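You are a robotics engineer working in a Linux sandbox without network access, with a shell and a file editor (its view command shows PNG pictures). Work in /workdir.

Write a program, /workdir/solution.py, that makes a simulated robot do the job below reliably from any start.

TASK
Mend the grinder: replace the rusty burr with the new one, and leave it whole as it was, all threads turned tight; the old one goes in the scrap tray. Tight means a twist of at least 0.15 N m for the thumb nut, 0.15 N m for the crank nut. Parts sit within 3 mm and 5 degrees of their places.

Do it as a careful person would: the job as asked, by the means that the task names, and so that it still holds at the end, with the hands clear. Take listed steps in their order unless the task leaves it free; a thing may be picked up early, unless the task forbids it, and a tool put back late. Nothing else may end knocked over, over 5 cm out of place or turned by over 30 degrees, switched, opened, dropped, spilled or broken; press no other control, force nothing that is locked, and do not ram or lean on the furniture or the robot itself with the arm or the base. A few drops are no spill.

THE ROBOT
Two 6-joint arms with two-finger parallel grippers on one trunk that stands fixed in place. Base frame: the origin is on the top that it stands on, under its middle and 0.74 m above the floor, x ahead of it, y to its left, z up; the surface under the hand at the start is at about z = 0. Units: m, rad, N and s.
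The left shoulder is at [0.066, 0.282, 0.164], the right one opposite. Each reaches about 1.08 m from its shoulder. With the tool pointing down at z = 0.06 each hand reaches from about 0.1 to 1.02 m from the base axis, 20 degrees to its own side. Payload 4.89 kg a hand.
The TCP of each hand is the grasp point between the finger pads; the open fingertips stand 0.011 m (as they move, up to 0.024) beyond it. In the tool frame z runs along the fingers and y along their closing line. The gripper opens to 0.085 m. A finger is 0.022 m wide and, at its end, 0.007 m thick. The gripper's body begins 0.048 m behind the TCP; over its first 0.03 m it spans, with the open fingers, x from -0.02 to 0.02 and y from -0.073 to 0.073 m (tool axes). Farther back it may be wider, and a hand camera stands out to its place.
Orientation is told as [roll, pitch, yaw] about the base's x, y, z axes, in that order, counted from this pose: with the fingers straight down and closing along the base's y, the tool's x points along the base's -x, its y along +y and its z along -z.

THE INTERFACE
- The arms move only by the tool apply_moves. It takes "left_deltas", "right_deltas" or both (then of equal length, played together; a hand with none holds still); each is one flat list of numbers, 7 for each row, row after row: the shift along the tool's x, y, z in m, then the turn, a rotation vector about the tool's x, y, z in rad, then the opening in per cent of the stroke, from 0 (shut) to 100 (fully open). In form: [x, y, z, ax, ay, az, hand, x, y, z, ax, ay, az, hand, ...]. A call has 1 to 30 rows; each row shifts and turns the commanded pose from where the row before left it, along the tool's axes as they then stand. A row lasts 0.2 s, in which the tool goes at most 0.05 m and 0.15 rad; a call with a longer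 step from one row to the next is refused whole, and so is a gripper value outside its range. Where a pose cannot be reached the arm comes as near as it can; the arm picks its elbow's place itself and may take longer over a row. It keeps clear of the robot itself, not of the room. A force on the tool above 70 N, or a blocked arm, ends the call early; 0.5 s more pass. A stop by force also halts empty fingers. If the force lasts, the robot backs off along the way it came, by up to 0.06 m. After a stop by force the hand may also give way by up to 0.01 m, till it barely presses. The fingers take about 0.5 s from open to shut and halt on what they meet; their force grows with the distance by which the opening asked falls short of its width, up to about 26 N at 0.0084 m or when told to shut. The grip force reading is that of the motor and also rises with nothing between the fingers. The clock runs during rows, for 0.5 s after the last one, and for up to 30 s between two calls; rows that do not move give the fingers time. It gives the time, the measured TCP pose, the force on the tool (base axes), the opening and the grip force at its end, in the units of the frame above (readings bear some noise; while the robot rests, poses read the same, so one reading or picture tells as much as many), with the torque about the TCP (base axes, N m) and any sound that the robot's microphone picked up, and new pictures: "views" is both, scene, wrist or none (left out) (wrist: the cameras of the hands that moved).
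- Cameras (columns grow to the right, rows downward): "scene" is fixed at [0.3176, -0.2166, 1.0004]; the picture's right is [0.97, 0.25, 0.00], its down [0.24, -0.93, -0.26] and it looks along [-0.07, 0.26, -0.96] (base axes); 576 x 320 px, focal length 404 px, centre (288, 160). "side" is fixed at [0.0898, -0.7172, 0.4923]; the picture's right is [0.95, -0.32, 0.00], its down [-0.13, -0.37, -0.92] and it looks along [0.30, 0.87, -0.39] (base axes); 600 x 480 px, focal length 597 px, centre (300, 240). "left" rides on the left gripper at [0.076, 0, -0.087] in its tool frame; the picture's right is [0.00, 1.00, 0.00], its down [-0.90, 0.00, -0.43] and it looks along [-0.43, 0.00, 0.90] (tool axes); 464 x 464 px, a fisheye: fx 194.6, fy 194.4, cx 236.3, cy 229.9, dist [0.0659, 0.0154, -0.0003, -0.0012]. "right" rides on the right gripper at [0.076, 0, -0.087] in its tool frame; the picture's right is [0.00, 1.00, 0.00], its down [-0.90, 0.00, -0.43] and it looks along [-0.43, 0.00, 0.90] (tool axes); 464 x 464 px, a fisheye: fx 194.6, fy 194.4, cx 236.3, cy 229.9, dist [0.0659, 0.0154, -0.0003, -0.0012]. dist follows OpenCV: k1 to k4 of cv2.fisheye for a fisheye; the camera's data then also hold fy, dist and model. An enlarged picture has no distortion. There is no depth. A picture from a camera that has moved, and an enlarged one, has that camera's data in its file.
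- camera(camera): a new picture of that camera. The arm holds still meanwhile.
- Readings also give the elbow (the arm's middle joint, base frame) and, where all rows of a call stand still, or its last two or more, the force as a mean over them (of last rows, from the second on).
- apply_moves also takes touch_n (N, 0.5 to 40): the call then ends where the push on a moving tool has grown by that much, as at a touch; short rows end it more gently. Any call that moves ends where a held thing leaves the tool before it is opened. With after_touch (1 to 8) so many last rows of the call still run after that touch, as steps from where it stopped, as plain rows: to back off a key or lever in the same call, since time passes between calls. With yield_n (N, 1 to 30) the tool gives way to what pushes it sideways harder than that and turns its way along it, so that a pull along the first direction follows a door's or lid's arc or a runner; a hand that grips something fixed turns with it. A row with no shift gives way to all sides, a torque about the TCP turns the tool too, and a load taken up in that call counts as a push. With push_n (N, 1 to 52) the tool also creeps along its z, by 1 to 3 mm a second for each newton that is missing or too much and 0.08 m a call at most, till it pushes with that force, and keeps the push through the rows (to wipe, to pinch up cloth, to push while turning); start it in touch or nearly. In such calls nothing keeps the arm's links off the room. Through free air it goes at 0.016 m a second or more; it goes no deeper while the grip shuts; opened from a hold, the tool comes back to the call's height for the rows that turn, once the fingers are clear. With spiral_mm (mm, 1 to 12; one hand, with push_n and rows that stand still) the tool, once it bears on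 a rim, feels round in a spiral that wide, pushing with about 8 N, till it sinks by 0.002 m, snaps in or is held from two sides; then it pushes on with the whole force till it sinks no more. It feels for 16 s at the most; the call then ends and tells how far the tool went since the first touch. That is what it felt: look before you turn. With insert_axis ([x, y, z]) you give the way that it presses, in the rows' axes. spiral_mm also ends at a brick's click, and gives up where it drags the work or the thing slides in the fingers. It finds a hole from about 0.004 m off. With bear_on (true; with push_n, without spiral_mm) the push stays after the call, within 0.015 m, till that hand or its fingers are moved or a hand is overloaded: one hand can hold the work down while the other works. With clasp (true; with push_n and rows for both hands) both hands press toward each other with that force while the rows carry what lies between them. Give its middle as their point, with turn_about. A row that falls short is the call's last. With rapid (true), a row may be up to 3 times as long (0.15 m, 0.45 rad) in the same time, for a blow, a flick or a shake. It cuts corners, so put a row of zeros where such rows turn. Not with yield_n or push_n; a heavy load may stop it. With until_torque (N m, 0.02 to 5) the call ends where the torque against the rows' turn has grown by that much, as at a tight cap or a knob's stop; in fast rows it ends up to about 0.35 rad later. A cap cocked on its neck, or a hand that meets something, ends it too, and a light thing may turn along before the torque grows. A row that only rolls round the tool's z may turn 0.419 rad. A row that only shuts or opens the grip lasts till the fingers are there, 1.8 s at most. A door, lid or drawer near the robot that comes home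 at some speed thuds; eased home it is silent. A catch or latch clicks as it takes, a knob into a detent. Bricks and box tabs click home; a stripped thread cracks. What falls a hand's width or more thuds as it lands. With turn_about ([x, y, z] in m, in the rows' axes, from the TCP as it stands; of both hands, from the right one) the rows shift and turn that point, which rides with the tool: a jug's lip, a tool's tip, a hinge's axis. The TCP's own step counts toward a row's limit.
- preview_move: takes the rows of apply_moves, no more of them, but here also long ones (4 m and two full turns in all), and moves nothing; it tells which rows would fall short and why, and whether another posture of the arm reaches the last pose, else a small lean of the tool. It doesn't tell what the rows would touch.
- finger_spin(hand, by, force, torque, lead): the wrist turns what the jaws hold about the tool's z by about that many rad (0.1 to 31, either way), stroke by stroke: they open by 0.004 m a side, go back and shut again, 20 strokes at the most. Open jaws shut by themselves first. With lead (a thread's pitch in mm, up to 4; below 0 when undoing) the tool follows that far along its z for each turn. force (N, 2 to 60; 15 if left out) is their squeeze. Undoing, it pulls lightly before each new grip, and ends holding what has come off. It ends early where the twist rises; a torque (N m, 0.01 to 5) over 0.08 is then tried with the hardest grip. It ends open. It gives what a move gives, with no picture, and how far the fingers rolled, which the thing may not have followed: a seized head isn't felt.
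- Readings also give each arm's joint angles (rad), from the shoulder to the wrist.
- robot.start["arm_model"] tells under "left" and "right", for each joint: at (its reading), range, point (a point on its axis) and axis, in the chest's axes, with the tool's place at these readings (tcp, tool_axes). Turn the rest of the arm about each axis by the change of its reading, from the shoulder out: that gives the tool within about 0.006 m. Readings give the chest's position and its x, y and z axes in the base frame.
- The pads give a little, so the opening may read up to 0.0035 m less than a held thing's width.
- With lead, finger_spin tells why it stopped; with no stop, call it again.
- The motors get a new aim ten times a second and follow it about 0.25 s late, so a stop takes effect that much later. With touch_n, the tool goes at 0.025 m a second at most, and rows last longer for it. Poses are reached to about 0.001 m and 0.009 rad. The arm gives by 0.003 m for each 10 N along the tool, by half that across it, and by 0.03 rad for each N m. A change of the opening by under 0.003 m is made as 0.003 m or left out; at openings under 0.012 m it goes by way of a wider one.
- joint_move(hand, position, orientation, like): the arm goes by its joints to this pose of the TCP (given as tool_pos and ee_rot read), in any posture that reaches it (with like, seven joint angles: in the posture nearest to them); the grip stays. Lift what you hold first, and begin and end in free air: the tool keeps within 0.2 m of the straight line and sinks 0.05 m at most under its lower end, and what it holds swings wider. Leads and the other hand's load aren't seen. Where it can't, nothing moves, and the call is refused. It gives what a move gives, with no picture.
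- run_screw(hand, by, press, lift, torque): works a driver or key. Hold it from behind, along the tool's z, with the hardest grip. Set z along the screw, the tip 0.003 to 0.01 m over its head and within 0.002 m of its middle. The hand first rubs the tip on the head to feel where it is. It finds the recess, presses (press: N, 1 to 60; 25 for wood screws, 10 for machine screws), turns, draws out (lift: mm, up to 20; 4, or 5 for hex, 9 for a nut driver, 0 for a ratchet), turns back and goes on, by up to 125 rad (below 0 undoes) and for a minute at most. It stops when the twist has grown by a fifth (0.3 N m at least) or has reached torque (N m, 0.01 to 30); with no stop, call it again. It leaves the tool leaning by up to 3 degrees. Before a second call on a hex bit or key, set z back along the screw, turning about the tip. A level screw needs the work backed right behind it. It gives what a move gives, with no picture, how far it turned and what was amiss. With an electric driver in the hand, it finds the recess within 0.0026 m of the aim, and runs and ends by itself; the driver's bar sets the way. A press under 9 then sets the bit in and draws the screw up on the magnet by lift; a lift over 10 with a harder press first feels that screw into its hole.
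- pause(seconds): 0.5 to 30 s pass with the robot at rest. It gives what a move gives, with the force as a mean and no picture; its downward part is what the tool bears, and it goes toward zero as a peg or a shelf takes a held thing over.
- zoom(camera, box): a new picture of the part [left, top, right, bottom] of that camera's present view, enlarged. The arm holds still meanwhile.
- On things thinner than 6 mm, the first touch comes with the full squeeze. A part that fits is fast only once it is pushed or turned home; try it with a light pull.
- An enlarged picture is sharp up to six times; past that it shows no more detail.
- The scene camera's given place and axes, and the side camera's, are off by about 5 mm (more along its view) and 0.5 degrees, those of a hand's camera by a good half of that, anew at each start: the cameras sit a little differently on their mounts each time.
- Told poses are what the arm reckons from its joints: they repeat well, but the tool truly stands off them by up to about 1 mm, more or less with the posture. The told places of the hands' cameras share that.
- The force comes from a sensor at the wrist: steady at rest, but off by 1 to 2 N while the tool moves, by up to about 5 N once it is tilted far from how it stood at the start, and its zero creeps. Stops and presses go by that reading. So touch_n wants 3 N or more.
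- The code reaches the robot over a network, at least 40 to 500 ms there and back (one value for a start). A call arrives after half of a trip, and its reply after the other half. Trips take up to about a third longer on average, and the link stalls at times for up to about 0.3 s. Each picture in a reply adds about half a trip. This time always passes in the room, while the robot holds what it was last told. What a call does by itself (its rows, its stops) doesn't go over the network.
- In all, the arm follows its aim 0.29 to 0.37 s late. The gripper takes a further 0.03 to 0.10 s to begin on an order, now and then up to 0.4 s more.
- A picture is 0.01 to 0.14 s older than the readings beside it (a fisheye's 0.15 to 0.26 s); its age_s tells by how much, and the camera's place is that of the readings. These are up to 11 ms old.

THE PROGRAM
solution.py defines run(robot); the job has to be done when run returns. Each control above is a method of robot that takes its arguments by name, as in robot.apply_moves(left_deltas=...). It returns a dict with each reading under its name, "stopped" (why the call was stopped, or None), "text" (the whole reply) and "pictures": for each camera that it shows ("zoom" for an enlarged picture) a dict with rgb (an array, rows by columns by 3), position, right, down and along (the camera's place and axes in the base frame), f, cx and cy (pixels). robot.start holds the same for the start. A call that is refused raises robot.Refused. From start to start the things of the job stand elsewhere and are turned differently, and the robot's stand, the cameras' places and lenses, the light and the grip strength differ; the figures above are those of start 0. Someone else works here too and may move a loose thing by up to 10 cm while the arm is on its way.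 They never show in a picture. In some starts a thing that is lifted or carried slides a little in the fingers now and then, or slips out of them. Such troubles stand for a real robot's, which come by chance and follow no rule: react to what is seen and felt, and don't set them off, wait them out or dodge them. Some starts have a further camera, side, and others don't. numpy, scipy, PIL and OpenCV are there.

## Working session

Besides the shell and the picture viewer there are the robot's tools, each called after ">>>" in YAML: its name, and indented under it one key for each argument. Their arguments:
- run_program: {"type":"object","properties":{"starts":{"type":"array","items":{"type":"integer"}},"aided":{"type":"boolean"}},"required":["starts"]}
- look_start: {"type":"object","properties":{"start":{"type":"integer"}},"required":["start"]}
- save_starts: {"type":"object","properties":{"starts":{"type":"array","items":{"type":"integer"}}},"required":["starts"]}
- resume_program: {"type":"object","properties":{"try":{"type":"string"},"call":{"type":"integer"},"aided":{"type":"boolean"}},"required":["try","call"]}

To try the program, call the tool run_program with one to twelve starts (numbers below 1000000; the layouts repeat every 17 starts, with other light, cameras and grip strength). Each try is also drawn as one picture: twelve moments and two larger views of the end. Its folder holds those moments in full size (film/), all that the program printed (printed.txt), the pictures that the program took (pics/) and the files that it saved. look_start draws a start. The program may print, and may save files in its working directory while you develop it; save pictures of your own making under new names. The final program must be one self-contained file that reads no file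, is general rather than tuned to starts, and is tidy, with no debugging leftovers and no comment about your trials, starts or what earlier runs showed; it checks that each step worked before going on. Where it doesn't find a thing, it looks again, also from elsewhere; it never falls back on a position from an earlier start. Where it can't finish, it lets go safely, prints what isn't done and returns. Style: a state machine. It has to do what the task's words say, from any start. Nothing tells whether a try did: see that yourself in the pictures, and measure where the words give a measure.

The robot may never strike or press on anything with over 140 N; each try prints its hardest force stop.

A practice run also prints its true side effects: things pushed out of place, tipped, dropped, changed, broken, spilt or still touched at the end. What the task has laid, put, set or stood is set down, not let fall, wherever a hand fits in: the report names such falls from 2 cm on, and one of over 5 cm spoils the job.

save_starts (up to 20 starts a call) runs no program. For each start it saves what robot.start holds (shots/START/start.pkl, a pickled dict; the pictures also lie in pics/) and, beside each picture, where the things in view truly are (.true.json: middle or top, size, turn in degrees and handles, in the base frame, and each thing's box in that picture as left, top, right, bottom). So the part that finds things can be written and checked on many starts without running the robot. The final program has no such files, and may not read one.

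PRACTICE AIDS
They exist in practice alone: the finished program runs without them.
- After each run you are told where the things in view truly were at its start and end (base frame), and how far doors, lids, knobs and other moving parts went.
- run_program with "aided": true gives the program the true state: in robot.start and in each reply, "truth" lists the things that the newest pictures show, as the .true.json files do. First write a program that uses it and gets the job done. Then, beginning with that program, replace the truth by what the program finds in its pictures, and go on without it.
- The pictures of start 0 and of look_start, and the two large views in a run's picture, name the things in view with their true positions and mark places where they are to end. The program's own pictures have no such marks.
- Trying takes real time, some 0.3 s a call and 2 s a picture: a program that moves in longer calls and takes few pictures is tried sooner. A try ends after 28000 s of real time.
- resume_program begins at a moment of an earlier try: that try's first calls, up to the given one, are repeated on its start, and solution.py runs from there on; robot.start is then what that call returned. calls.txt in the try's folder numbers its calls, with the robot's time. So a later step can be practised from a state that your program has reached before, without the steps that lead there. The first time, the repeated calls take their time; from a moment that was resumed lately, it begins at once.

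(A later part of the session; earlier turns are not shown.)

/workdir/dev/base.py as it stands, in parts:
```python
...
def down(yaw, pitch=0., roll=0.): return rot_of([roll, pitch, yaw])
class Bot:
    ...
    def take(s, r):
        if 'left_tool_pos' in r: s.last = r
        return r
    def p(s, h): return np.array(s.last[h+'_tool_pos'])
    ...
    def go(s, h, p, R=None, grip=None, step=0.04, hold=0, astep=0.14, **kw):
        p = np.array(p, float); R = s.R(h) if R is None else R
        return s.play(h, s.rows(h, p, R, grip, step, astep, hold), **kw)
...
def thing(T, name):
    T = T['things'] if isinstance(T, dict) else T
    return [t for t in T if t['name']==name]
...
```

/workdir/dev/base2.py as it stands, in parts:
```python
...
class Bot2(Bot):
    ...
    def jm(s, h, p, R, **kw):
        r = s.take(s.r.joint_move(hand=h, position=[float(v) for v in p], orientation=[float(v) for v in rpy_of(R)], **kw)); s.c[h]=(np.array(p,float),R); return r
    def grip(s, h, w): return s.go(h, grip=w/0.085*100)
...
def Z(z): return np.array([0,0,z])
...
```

View /workdir/tmp/a.png

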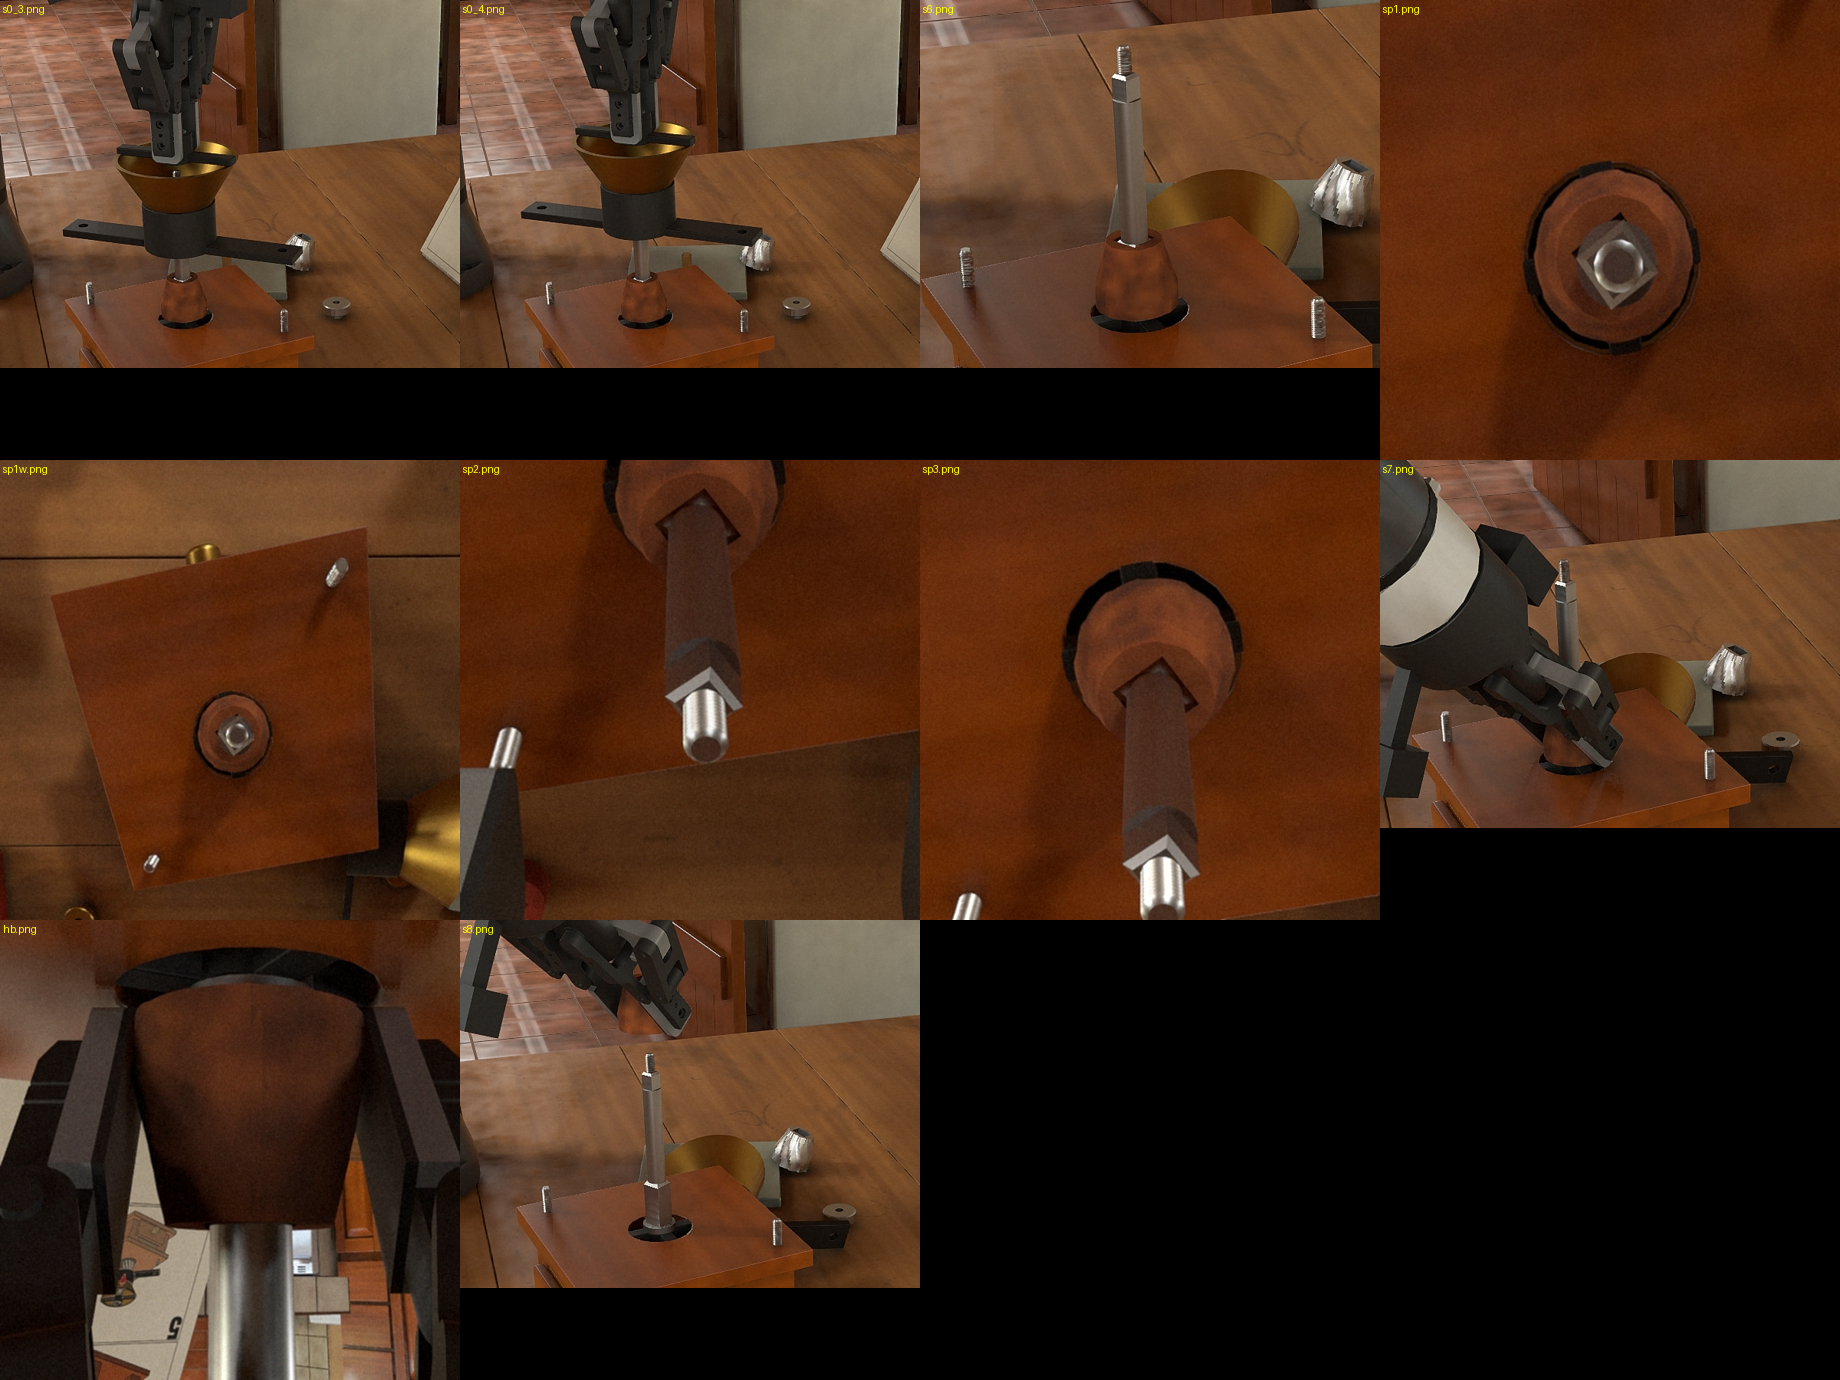

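```bash
cd /workdir
cat > dev/e11.py <<'E'
def run(robot):
    b = Bot2(robot); h='left'
    b.jm('right',[0.38,-0.30,0.36],down(0))
    def burr():
        r=b.take(robot.camera(camera=h)); t=thing(r['truth'],'burr')
        return t[0] if t else None
    b.jm(h,[0.36,0.30,0.30],down(0)); t=burr(); B0=np.array(t['centre']); log=[]
    for n in range(8):
        B=np.array(t['centre'])
        b.go(h,B*[1,1,0]+Z(0.12),down(-0.5),grip=70); t=burr()
        if t is None: print('gone'); break
        B2=np.array(t['centre'])
        if np.linalg.norm(B2-B)>0.003: print('MOVED',n,B,B2); b.go(h,B2*[1,1,0]+Z(0.12))
        B=B2
        b.go(h,B*[1,1,0]+Z(max(B[2]+0.011,0.027)),step=0.015,touch_n=8); b.grip(h,0); w=b.last['left_opening']
        if w<0.01: log.append('miss'); b.go(h,B*[1,1,0]+Z(0.2),grip=70); t=burr(); continue
        rel=burr(); rel0=np.array(rel['centre'])-b.p(h); p=b.c[h][0].copy(); lost=False; tg=b.last['clock']
        for k,d in enumerate([Z(0.02),Z(0.04),Z(0.06),Z(0.08),[0,-0.03,0.08],[0,0.03,0.08],[0,0,0.08],Z(0.04),Z(0.005)]):
            r=b.go(h,p+np.array(d),step=0.015)
            ff=r['left_finger_force']; w2=r['left_opening']
            if abs(w2-w)>0.001 or r['stopped'] or k==0 and n==0 or ff<21: print(n,k,'t %.1f'%(r['clock']-tg),'w',w,w2,'ff',ff,'F',r['left_wrist_force'],r.get('sound',''),[l for l in r['text'].split('\n') if 'ound' in l])
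            if w2<0.01: lost=True; break
        if lost:
            b.go(h,p+Z(0.15)); t=burr(); print('LOST',n,t and (t['centre'],t['tilt']), 'ff',b.last['left_finger_force']); b.grip(h,0.06); b.grip(h,0); print('ff empty',b.last['left_finger_force'])
            if t is None: break
            continue
        t=burr(); log.append((np.round((np.array(t['centre'])-b.p(h)-rel0)*1000).astype(int).tolist(),t['tilt']-rel['tilt']))
        b.go(h,p,step=0.003); b.grip(h,0.06); b.go(h,p+Z(0.09)); t=burr()
    print(log)
E
cat dev/base.py dev/base2.py dev/e11.py > solution.py
```

```text
(no output)
```

>>> run_program:
  starts: [0,1,3,6,7,10,11,12,15,16]
  aided: true

```text
start 0: the program ran to its end; ended at 183 s after 155 calls; force stops 0; side effects: none; picture: runs/012_start0/film.png
truly, at the start (base frame, m): grinder box middle [0.234, 0.092, 0.053], turned -80.0 degrees; grounds box middle [0.209, 0.087, 0.035], turned -80.0 degrees; grinder spindle middle [0.234, 0.091, 0.137], turned -125.0 degrees; burr middle [0.399, 0.339, 0.02], turned -50.0 degrees; grinder hopper middle [0.234, 0.092, 0.133], turned -35.0 degrees; grinder crank middle [0.209, 0.056, 0.207], turned -125.0 degrees; thumb nut middle [0.167, 0.139, 0.101], turned -80.0 degrees; thumb nut middle [0.301, 0.045, 0.101], turned -80.0 degrees; crank nut middle [0.233, 0.091, 0.205], turned -125.0 degrees; rusty burr middle [0.234, 0.091, 0.107], turned -125.0 degrees; grinder scrap top [0.352, -0.165, 0.004], turned -99.0 degrees; grinder leaflet middle [0.642, 0.128, 0.133], turned -86.0 degrees; spares board middle [0.322, 0.34, 0.013], turned -105.0 degrees; scrap tray middle [0.352, -0.165, 0.013], turned -99.0 degrees
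truly, at the end (base frame, m): grinder box middle [0.234, 0.092, 0.053], turned -80.0 degrees; grounds box middle [0.209, 0.087, 0.035], turned -80.0 degrees; grinder spindle middle [0.234, 0.091, 0.137], turned -125.0 degrees; burr middle [0.404, 0.346, 0.02], turned -50.0 degrees; grinder hopper middle [0.234, 0.092, 0.133], turned -35.0 degrees; grinder crank middle [0.209, 0.056, 0.207], turned -125.0 degrees; thumb nut middle [0.167, 0.139, 0.101], turned -80.0 degrees; thumb nut middle [0.301, 0.045, 0.101], turned -80.0 degrees; crank nut middle [0.233, 0.091, 0.205], turned -125.0 degrees; rusty burr middle [0.234, 0.091, 0.107], turned -125.0 degrees; grinder scrap top [0.352, -0.165, 0.004], turned -99.0 degrees; spares board middle [0.332, 0.365, 0.013], turned -105.0 degrees; grinder leaflet middle [0.642, 0.128, 0.133], turned -86.0 degrees; scrap tray middle [0.352, -0.165, 0.013], turned -99.0 degrees
0 0 t 1.2 w 0.036 0.036 ff 26.3 F [0.3, -0.2, -1.3]  []
[([0, 0, 1], 0), ([0, 0, 0], 0), ([0, 0, 0], 0), ([0, 0, 0], 0), ([1, 0, 0], 0), ([1, 0, 1], 0), ([1, -1, -1], -1), ([0, -1, 0], 1)]

start 1: the program ran to its end; ended at 209 s after 155 calls; force stops 0; side effects: none; picture: runs/012_start1/film.png
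truly, at the start (base frame, m): grinder box middle [0.257, 0.024, 0.053], turned -132.0 degrees; grounds box middle [0.238, 0.041, 0.035], turned -132.0 degrees; grinder spindle middle [0.256, 0.024, 0.137], turned -177.0 degrees; burr middle [0.283, 0.326, 0.025], turned 9.0 degrees; grinder hopper middle [0.257, 0.024, 0.133], turned -87.0 degrees; grinder crank middle [0.214, 0.022, 0.207], turned -177.0 degrees; thumb nut middle [0.253, 0.106, 0.101], turned -132.0 degrees; thumb nut middle [0.261, -0.058, 0.101], turned -132.0 degrees; crank nut middle [0.256, 0.024, 0.205], turned -177.0 degrees; rusty burr middle [0.256, 0.024, 0.107], turned -177.0 degrees; grinder scrap top [0.268, -0.205, 0.004], turned -122.0 degrees; grinder leaflet middle [0.563, 0.094, 0.133], turned -103.0 degrees
truly, at the end (base frame, m): grinder box middle [0.257, 0.024, 0.053], turned -132.0 degrees; grounds box middle [0.238, 0.041, 0.035], turned -132.0 degrees; grinder spindle middle [0.256, 0.024, 0.137], turned -177.0 degrees; burr middle [0.278, 0.32, 0.025], turned 6.0 degrees; grinder hopper middle [0.257, 0.024, 0.133], turned -87.0 degrees; grinder crank middle [0.214, 0.022, 0.207], turned -177.0 degrees; thumb nut middle [0.253, 0.106, 0.101], turned -132.0 degrees; thumb nut middle [0.261, -0.058, 0.101], turned -132.0 degrees; crank nut middle [0.256, 0.024, 0.205], turned -177.0 degrees; rusty burr middle [0.256, 0.024, 0.107], turned -177.0 degrees; grinder scrap top [0.268, -0.205, 0.004], turned -122.0 degrees; spares board middle [0.225, 0.321, 0.013], turned -106.0 degrees; board middle [0.25, 0.52, -0.103], turned -90.0 degrees; grinder leaflet middle [0.563, 0.094, 0.133], turned -103.0 degrees; brown mailer middle [0.25, 0.05, -0.106], turned -90.0 degrees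; scrap tray middle [0.268, -0.205, 0.013], turned -122.0 degrees
0 0 t 1.7 w 0.0355 0.0355 ff 41.3 F [0.2, 0.4, -1.8]  []
[([0, 0, 0], 0), ([0, -1, 0], 0), ([0, 0, 1], 0), ([0, 0, 0], 0), ([-1, 0, 0], 0), ([0, 1, 0], 0), ([0, 0, 0], 0), ([0, 0, 0], 0)]

start 3: the program ran to its end; ended at 201 s after 155 calls; force stops 0; side effects: none; picture: runs/012_start3/film.png
truly, at the start (base frame, m): grinder box middle [0.254, -0.021, 0.053], turned -62.0 degrees; grounds box middle [0.232, -0.033, 0.035], turned -62.0 degrees; grinder spindle middle [0.254, -0.021, 0.137], turned -107.0 degrees; burr middle [0.351, 0.301, 0.025], turned -140.0 degrees; grinder hopper middle [0.254, -0.021, 0.133], turned -17.0 degrees; grinder crank middle [0.242, -0.062, 0.207], turned -107.0 degrees; thumb nut middle [0.175, 0.002, 0.101], turned -62.0 degrees; thumb nut middle [0.333, -0.044, 0.101], turned -62.0 degrees; crank nut middle [0.254, -0.022, 0.205], turned -107.0 degrees; rusty burr middle [0.254, -0.021, 0.107], turned -107.0 degrees; grinder scrap top [0.374, -0.305, 0.004], turned -104.0 degrees
truly, at the end (base frame, m): grinder box middle [0.254, -0.021, 0.053], turned -62.0 degrees; grounds box middle [0.232, -0.033, 0.035], turned -62.0 degrees; grinder spindle middle [0.254, -0.021, 0.137], turned -107.0 degrees; burr middle [0.35, 0.327, 0.02], turned -129.0 degrees; grinder hopper middle [0.254, -0.021, 0.133], turned -17.0 degrees; grinder crank middle [0.242, -0.062, 0.207], turned -107.0 degrees; thumb nut middle [0.175, 0.002, 0.101], turned -62.0 degrees; thumb nut middle [0.333, -0.044, 0.101], turned -62.0 degrees; crank nut middle [0.254, -0.022, 0.205], turned -107.0 degrees; rusty burr middle [0.254, -0.021, 0.107], turned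 -107.0 degrees; grinder scrap top [0.374, -0.305, 0.004], turned -104.0 degrees; spares board middle [0.337, 0.242, 0.013], turned -69.0 degrees; scrap tray middle [0.374, -0.305, 0.013], turned -104.0 degrees; grinder leaflet middle [0.666, 0.046, 0.133], turned -81.0 degrees
0 0 t 1.6 w 0.036 0.036 ff 36.2 F [0.0, 0.4, -1.5]  []
[([0, 0, 1], 0), ([0, -1, 0], 0), ([-1, 0, 0], 0), ([0, 0, 0], 0), ([1, 0, -1], -1), ([0, 0, 0], 0), ([0, 0, 0], 0), ([-1, 0, -1], 0)]

start 6: the program ran to its end; ended at 190 s after 155 calls; force stops 0; side effects: none; picture: runs/012_start6/film.png
truly, at the start (base frame, m): grinder box middle [0.354, 0.062, 0.053], turned -119.0 degrees; grounds box middle [0.333, 0.074, 0.035], turned -119.0 degrees; grinder spindle middle [0.354, 0.062, 0.137], turned -164.0 degrees; burr middle [0.401, 0.374, 0.025], turned 39.0 degrees; grinder hopper middle [0.354, 0.062, 0.133], turned -74.0 degrees; grinder crank middle [0.313, 0.05, 0.207], turned -164.0 degrees; thumb nut middle [0.332, 0.141, 0.101], turned -119.0 degrees; thumb nut middle [0.377, -0.016, 0.101], turned -119.0 degrees; crank nut middle [0.354, 0.062, 0.205], turned -164.0 degrees; rusty burr middle [0.354, 0.062, 0.107], turned -164.0 degrees; grinder scrap top [0.331, -0.153, 0.004], turned -89.0 degrees; grinder leaflet middle [0.616, 0.09, 0.133], turned -86.0 degrees
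truly, at the end (base frame, m): grinder box middle [0.354, 0.062, 0.053], turned -119.0 degrees; grounds box middle [0.333, 0.074, 0.035], turned -119.0 degrees; grinder spindle middle [0.354, 0.062, 0.137], turned -164.0 degrees; burr middle [0.393, 0.363, 0.025], turned 38.0 degrees; grinder hopper middle [0.354, 0.062, 0.133], turned -74.0 degrees; grinder crank middle [0.313, 0.05, 0.207], turned -164.0 degrees; thumb nut middle [0.332, 0.141, 0.101], turned -119.0 degrees; thumb nut middle [0.377, -0.016, 0.101], turned -119.0 degrees; crank nut middle [0.354, 0.062, 0.205], turned -164.0 degrees; rusty burr middle [0.354, 0.062, 0.107], turned -164.0 degrees; grinder scrap top [0.331, -0.153, 0.004], turned -89.0 degrees; spares board middle [0.382, 0.4, 0.013], turned -102.0 degrees; grinder leaflet middle [0.616, 0.09, 0.133], turned -86.0 degrees; scrap tray middle [0.331, -0.153, 0.013], turned -89.0 degrees
0 0 t 1.4 w 0.036 0.036 ff 40.2 F [-0.3, -0.3, -1.5]  []
[([0, -1, 0], 0), ([-1, 1, 0], 0), ([0, 1, 0], 0), ([0, 1, 0], 0), ([1, 0, 0], 0), ([-1, 0, 0], 0), ([0, 0, 0], 0), ([0, 0, 0], 0)]

start 7: the program ran to its end; ended at 205 s after 155 calls; force stops 0; side effects: none; picture: runs/012_start7/film.png
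truly, at the start (base frame, m): grinder box middle [0.302, 0.062, 0.053], turned -73.0 degrees; grounds box middle [0.279, 0.055, 0.035], turned -73.0 degrees; grinder spindle middle [0.302, 0.062, 0.137], turned -118.0 degrees; burr middle [0.36, 0.276, 0.025], turned -43.0 degrees; grinder hopper middle [0.302, 0.062, 0.133], turned -28.0 degrees; grinder crank middle [0.282, 0.024, 0.207], turned -118.0 degrees; thumb nut middle [0.23, 0.1, 0.101], turned -73.0 degrees; thumb nut middle [0.375, 0.024, 0.101], turned -73.0 degrees; crank nut middle [0.302, 0.062, 0.205], turned -118.0 degrees; rusty burr middle [0.302, 0.062, 0.107], turned -118.0 degrees; grinder scrap top [0.394, -0.224, 0.004], turned -70.0 degrees; grinder leaflet middle [0.664, -0.014, 0.133], turned -77.0 degrees; scrap tray middle [0.394, -0.224, 0.013], turned -70.0 degrees
truly, at the end (base frame, m): grinder box middle [0.302, 0.062, 0.053], turned -73.0 degrees; grounds box middle [0.279, 0.055, 0.035], turned -73.0 degrees; grinder spindle middle [0.302, 0.062, 0.137], turned -118.0 degrees; burr middle [0.353, 0.267, 0.025], turned -40.0 degrees; grinder hopper middle [0.302, 0.062, 0.133], turned -28.0 degrees; grinder crank middle [0.282, 0.024, 0.207], turned -118.0 degrees; thumb nut middle [0.23, 0.1, 0.101], turned -73.0 degrees; thumb nut middle [0.375, 0.024, 0.101], turned -73.0 degrees; crank nut middle [0.302, 0.062, 0.205], turned -118.0 degrees; rusty burr middle [0.302, 0.062, 0.107], turned -118.0 degrees; grinder scrap top [0.394, -0.224, 0.004], turned -70.0 degrees; spares board middle [0.324, 0.283, 0.013], turned -116.0 degrees; scrap tray middle [0.394, -0.224, 0.013], turned -70.0 degrees; grinder leaflet middle [0.664, -0.014, 0.133], turned -77.0 degrees
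0 0 t 1.8 w 0.0357 0.0357 ff 33.7 F [0.3, 0.1, -1.6]  []
[([0, 0, 0], 0), ([0, 0, 0], 0), ([0, 0, 0], 0), ([-1, 0, -4], 0), ([-1, 0, 0], 0), ([1, 0, 0], 0), ([-1, 1, 0], 0), ([0, 0, -1], 0)]

start 10: the program ran to its end; ended at 176 s after 155 calls; force stops 0; side effects: none; picture: runs/012_start10/film.png
truly, at the start (base frame, m): grinder box middle [0.329, 0.037, 0.053], turned -91.0 degrees; grounds box middle [0.304, 0.038, 0.035], turned -91.0 degrees; grinder spindle middle [0.329, 0.037, 0.137], turned -136.0 degrees; burr middle [0.368, 0.309, 0.025], turned -80.0 degrees; grinder hopper middle [0.329, 0.037, 0.133], turned -46.0 degrees; grinder crank middle [0.298, 0.008, 0.207], turned -136.0 degrees; thumb nut middle [0.273, 0.097, 0.101], turned -91.0 degrees; thumb nut middle [0.386, -0.022, 0.101], turned -91.0 degrees; crank nut middle [0.329, 0.037, 0.205], turned -136.0 degrees; rusty burr middle [0.329, 0.037, 0.107], turned -136.0 degrees; grinder scrap top [0.392, -0.194, 0.004], turned -92.0 degrees; grinder leaflet middle [0.621, 0.107, 0.133], turned -95.0 degrees
truly, at the end (base frame, m): grinder box middle [0.329, 0.037, 0.053], turned -91.0 degrees; grounds box middle [0.304, 0.038, 0.035], turned -91.0 degrees; grinder spindle middle [0.329, 0.037, 0.137], turned -136.0 degrees; burr middle [0.366, 0.308, 0.025], turned -83.0 degrees; grinder hopper middle [0.329, 0.037, 0.133], turned -46.0 degrees; grinder crank middle [0.298, 0.008, 0.207], turned -136.0 degrees; thumb nut middle [0.273, 0.097, 0.101], turned -91.0 degrees; thumb nut middle [0.386, -0.022, 0.101], turned -91.0 degrees; crank nut middle [0.329, 0.037, 0.205], turned -136.0 degrees; rusty burr middle [0.329, 0.037, 0.107], turned -136.0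 degrees; grinder scrap top [0.392, -0.194, 0.004], turned -92.0 degrees; spares board middle [0.399, 0.324, 0.013], turned -115.0 degrees; grinder leaflet middle [0.621, 0.107, 0.133], turned -95.0 degrees; scrap tray middle [0.392, -0.194, 0.013], turned -92.0 degrees
0 0 t 1.3 w 0.0356 0.0356 ff 36.5 F [0.0, 0.3, -1.7]  []
[([0, 0, 0], 0), ([1, 0, 1], 0), ([-1, 0, 0], 0), ([0, 0, 1], 0), ([-1, -1, 1], 0), ([-1, 0, 0], 0), ([0, 0, 0], 0), ([0, 0, 0], 0)]

start 11: the program ran to its end; ended at 87 s after 51 calls; force stops 0; side effects: none; picture: runs/012_start11/film.png
truly, at the start (base frame, m): grinder box middle [0.199, 0.055, 0.053], turned -155.0 degrees; grounds box middle [0.189, 0.078, 0.035], turned -155.0 degrees; grinder spindle middle [0.199, 0.055, 0.137], turned 160.0 degrees; burr middle [0.212, 0.3, 0.025], turned -43.0 degrees; grinder hopper middle [0.199, 0.055, 0.133], turned -110.0 degrees; grinder crank middle [0.159, 0.07, 0.207], turned 160.0 degrees; thumb nut middle [0.227, 0.132, 0.101], turned -155.0 degrees; thumb nut middle [0.172, -0.022, 0.101], turned -155.0 degrees; crank nut middle [0.199, 0.055, 0.205], turned 160.0 degrees; rusty burr middle [0.199, 0.055, 0.107], turned 160.0 degrees; grinder scrap top [0.243, -0.175, 0.004], turned -52.0 degrees; grinder leaflet middle [0.538, 0.061, 0.133], turned -82.0 degrees; scrap tray middle [0.243, -0.175, 0.013], turned -52.0 degrees
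truly, at the end (base frame, m): grinder box middle [0.199, 0.055, 0.053], turned -155.0 degrees; grounds box middle [0.189, 0.078, 0.035], turned -155.0 degrees; grinder spindle middle [0.199, 0.055, 0.137], turned 160.0 degrees; burr middle [0.212, 0.3, 0.025], turned -43.0 degrees; grinder hopper middle [0.199, 0.055, 0.133], turned -110.0 degrees; grinder crank middle [0.159, 0.07, 0.207], turned 160.0 degrees; thumb nut middle [0.227, 0.132, 0.101], turned -155.0 degrees; thumb nut middle [0.172, -0.022, 0.101], turned -155.0 degrees; crank nut middle [0.199, 0.055, 0.205], turned 160.0 degrees; rusty burr middle [0.199, 0.055, 0.107], turned 160.0 degrees; grinder scrap top [0.243, -0.175, 0.004], turned -52.0 degrees; spares board middle [0.172, 0.281, 0.013], turned -91.0 degrees; scrap tray middle [0.243, -0.175, 0.013], turned -52.0 degrees; grinder leaflet middle [0.538, 0.061, 0.133], turned -82.0 degrees
['miss', 'miss', 'miss', 'miss', 'miss', 'miss', 'miss', 'miss']

start 12: the program ran to its end; ended at 179 s after 155 calls; force stops 0; side effects: none; picture: runs/012_start12/film.png
truly, at the start (base frame, m): grinder box middle [0.211, 0.129, 0.053], turned -73.0 degrees; grounds box middle [0.187, 0.122, 0.035], turned -73.0 degrees; grinder spindle middle [0.21, 0.129, 0.137], turned -118.0 degrees; burr middle [0.381, 0.359, 0.025], turned -91.0 degrees; grinder hopper middle [0.211, 0.129, 0.133], turned -28.0 degrees; grinder crank middle [0.19, 0.091, 0.207], turned -118.0 degrees; thumb nut middle [0.138, 0.168, 0.101], turned -73.0 degrees; thumb nut middle [0.283, 0.091, 0.101], turned -73.0 degrees; crank nut middle [0.21, 0.129, 0.205], turned -118.0 degrees; rusty burr middle [0.211, 0.129, 0.107], turned -118.0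 degrees; grinder scrap top [0.333, -0.091, 0.004], turned -104.0 degrees; grinder leaflet middle [0.624, 0.127, 0.133], turned -96.0 degrees; spares board middle [0.351, 0.359, 0.013], turned -80.0 degrees
truly, at the end (base frame, m): grinder box middle [0.211, 0.129, 0.053], turned -73.0 degrees; grounds box middle [0.187, 0.122, 0.035], turned -73.0 degrees; grinder spindle middle [0.21, 0.129, 0.137], turned -118.0 degrees; burr middle [0.372, 0.348, 0.025], turned -85.0 degrees; grinder hopper middle [0.211, 0.129, 0.133], turned -28.0 degrees; grinder crank middle [0.19, 0.091, 0.207], turned -118.0 degrees; thumb nut middle [0.138, 0.168, 0.101], turned -73.0 degrees; thumb nut middle [0.283, 0.091, 0.101], turned -73.0 degrees; crank nut middle [0.21, 0.129, 0.205], turned -118.0 degrees; rusty burr middle [0.211, 0.129, 0.107], turned -118.0 degrees; grinder scrap top [0.333, -0.091, 0.004], turned -104.0 degrees; spares board middle [0.35, 0.358, 0.013], turned -80.0 degrees; grinder leaflet middle [0.624, 0.127, 0.133], turned -96.0 degrees; scrap tray middle [0.333, -0.091, 0.013], turned -104.0 degrees
0 0 t 1.2 w 0.0356 0.0356 ff 35.8 F [0.2, 0.2, -2.3]  []
[([0, -1, 0], 0), ([1, -1, 1], 0), ([0, 0, 0], 0), ([1, 0, 0], 0), ([-1, 0, 0], 0), ([-1, 0, 0], 0), ([0, 0, 0], 0), ([0, 0, -4], 0)]

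start 15: the program ran to its end; ended at 196 s after 155 calls; force stops 0; side effects: none; picture: runs/012_start15/film.png
truly, at the start (base frame, m): grinder box middle [0.349, 0.108, 0.053], turned -73.0 degrees; grounds box middle [0.326, 0.1, 0.035], turned -73.0 degrees; grinder spindle middle [0.349, 0.108, 0.137], turned -118.0 degrees; burr middle [0.31, 0.359, 0.025], turned 137.0 degrees; grinder hopper middle [0.349, 0.108, 0.133], turned -28.0 degrees; grinder crank middle [0.329, 0.07, 0.207], turned -118.0 degrees; thumb nut middle [0.277, 0.146, 0.101], turned -73.0 degrees; thumb nut middle [0.422, 0.07, 0.101], turned -73.0 degrees; crank nut middle [0.349, 0.107, 0.205], turned -118.0 degrees; rusty burr middle [0.349, 0.108, 0.107], turned -118.0 degrees; grinder scrap top [0.371, -0.191, 0.004], turned -58.0 degrees; grinder leaflet middle [0.662, 0.032, 0.133], turned -71.0 degrees; scrap tray middle [0.371, -0.191, 0.013], turned -58.0 degrees
truly, at the end (base frame, m): grinder box middle [0.349, 0.108, 0.053], turned -73.0 degrees; grounds box middle [0.326, 0.1, 0.035], turned -73.0 degrees; grinder spindle middle [0.349, 0.108, 0.137], turned -118.0 degrees; burr middle [0.303, 0.351, 0.025], turned 140.0 degrees; grinder hopper middle [0.349, 0.108, 0.133], turned -28.0 degrees; grinder crank middle [0.329, 0.07, 0.207], turned -118.0 degrees; thumb nut middle [0.277, 0.146, 0.101], turned -73.0 degrees; thumb nut middle [0.422, 0.07, 0.101], turned -73.0 degrees; crank nut middle [0.349, 0.107, 0.205], turned -118.0 degrees; rusty burr middle [0.349, 0.108, 0.107], turned -118.0 degrees; grinder scrap top [0.371, -0.191, 0.004], turned -58.0 degrees; spares board middle [0.341, 0.402, 0.013], turned -96.0 degrees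; scrap tray middle [0.371, -0.191, 0.013], turned -58.0 degrees
0 0 t 1.5 w 0.0355 0.0355 ff 37.8 F [0.0, -0.1, -1.9]  []
[([-1, -1, -4], 2), ([0, -1, 0], 0), ([0, -1, 0], 0), ([0, 0, 0], 0), ([0, -1, 0], 0), ([0, 0, 0], 0), ([0, 0, 1], 0), ([0, 0, 0], 0)]

start 16: the program ran to its end; ended at 229 s after 155 calls; force stops 1, the hardest at 70 N; side effects: none; picture: runs/012_start16/film.png
truly, at the start (base frame, m): grinder box middle [0.37, 0.125, 0.053], turned -76.0 degrees; grounds box middle [0.346, 0.118, 0.035], turned -76.0 degrees; grinder spindle middle [0.37, 0.124, 0.137], turned -121.0 degrees; burr middle [0.356, 0.402, 0.025], turned -124.0 degrees; grinder hopper middle [0.37, 0.125, 0.133], turned -31.0 degrees; grinder crank middle [0.348, 0.088, 0.207], turned -121.0 degrees; thumb nut middle [0.3, 0.167, 0.101], turned -76.0 degrees; thumb nut middle [0.441, 0.082, 0.101], turned -76.0 degrees; crank nut middle [0.37, 0.124, 0.205], turned -121.0 degrees; rusty burr middle [0.37, 0.124, 0.107], turned -121.0 degrees; grinder scrap top [0.343, -0.148, 0.004], turned -127.0 degrees; grinder leaflet middle [0.661, 0.183, 0.133], turned -79.0 degrees; scrap tray middle [0.343, -0.148, 0.013], turned -127.0 degrees; spares board middle [0.37, 0.44, 0.013], turned -90.0 degrees
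truly, at the end (base frame, m): grinder box middle [0.37, 0.125, 0.053], turned -76.0 degrees; grounds box middle [0.346, 0.118, 0.035], turned -76.0 degrees; grinder spindle middle [0.37, 0.124, 0.137], turned -121.0 degrees; burr middle [0.354, 0.402, 0.025], turned -129.0 degrees; grinder hopper middle [0.37, 0.125, 0.133], turned -31.0 degrees; grinder crank middle [0.348, 0.088, 0.207], turned -121.0 degrees; thumb nut middle [0.3, 0.167, 0.101], turned -76.0 degrees; thumb nut middle [0.441, 0.082, 0.101], turned -76.0 degrees; crank nut middle [0.37, 0.124, 0.205], turned -121.0 degrees; rusty burr middle [0.37, 0.124, 0.107], turned -121.0 degrees; grinder scrap top [0.343, -0.148, 0.004], turned -127.0 degrees; spares board middle [0.374, 0.444, 0.013], turned -90.0 degrees; grinder leaflet middle [0.661, 0.183, 0.133], turned -79.0 degrees; scrap tray middle [0.343, -0.148, 0.013], turned -127.0 degrees
STOP stopped in row 6 (left hand): the force on the tool changed by as much
0 0 t 1.9 w 0.0336 0.0336 ff 25.8 F [-0.6, -0.1, -1.9]  []
STOP stopped in row 6 (left hand): the force on the tool changed by as much
STOP stopped in row 6 (left hand): the force on the tool changed by as much
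STOP stopped in row 6 (left hand): the force on the tool changed by as much
STOP stopped in row 6 (left hand): the force on the tool passed its limit a
[([-1, -1, 0], 0), ([-1, 1, 0], 0), ([0, 0, 0], 1), ([0, -1, 0], 0), ([1, 0, -1], 0), ([0, 0, 0], 0), ([0, 0, 0], 0), ([-1, 0, 0], 0)]
```

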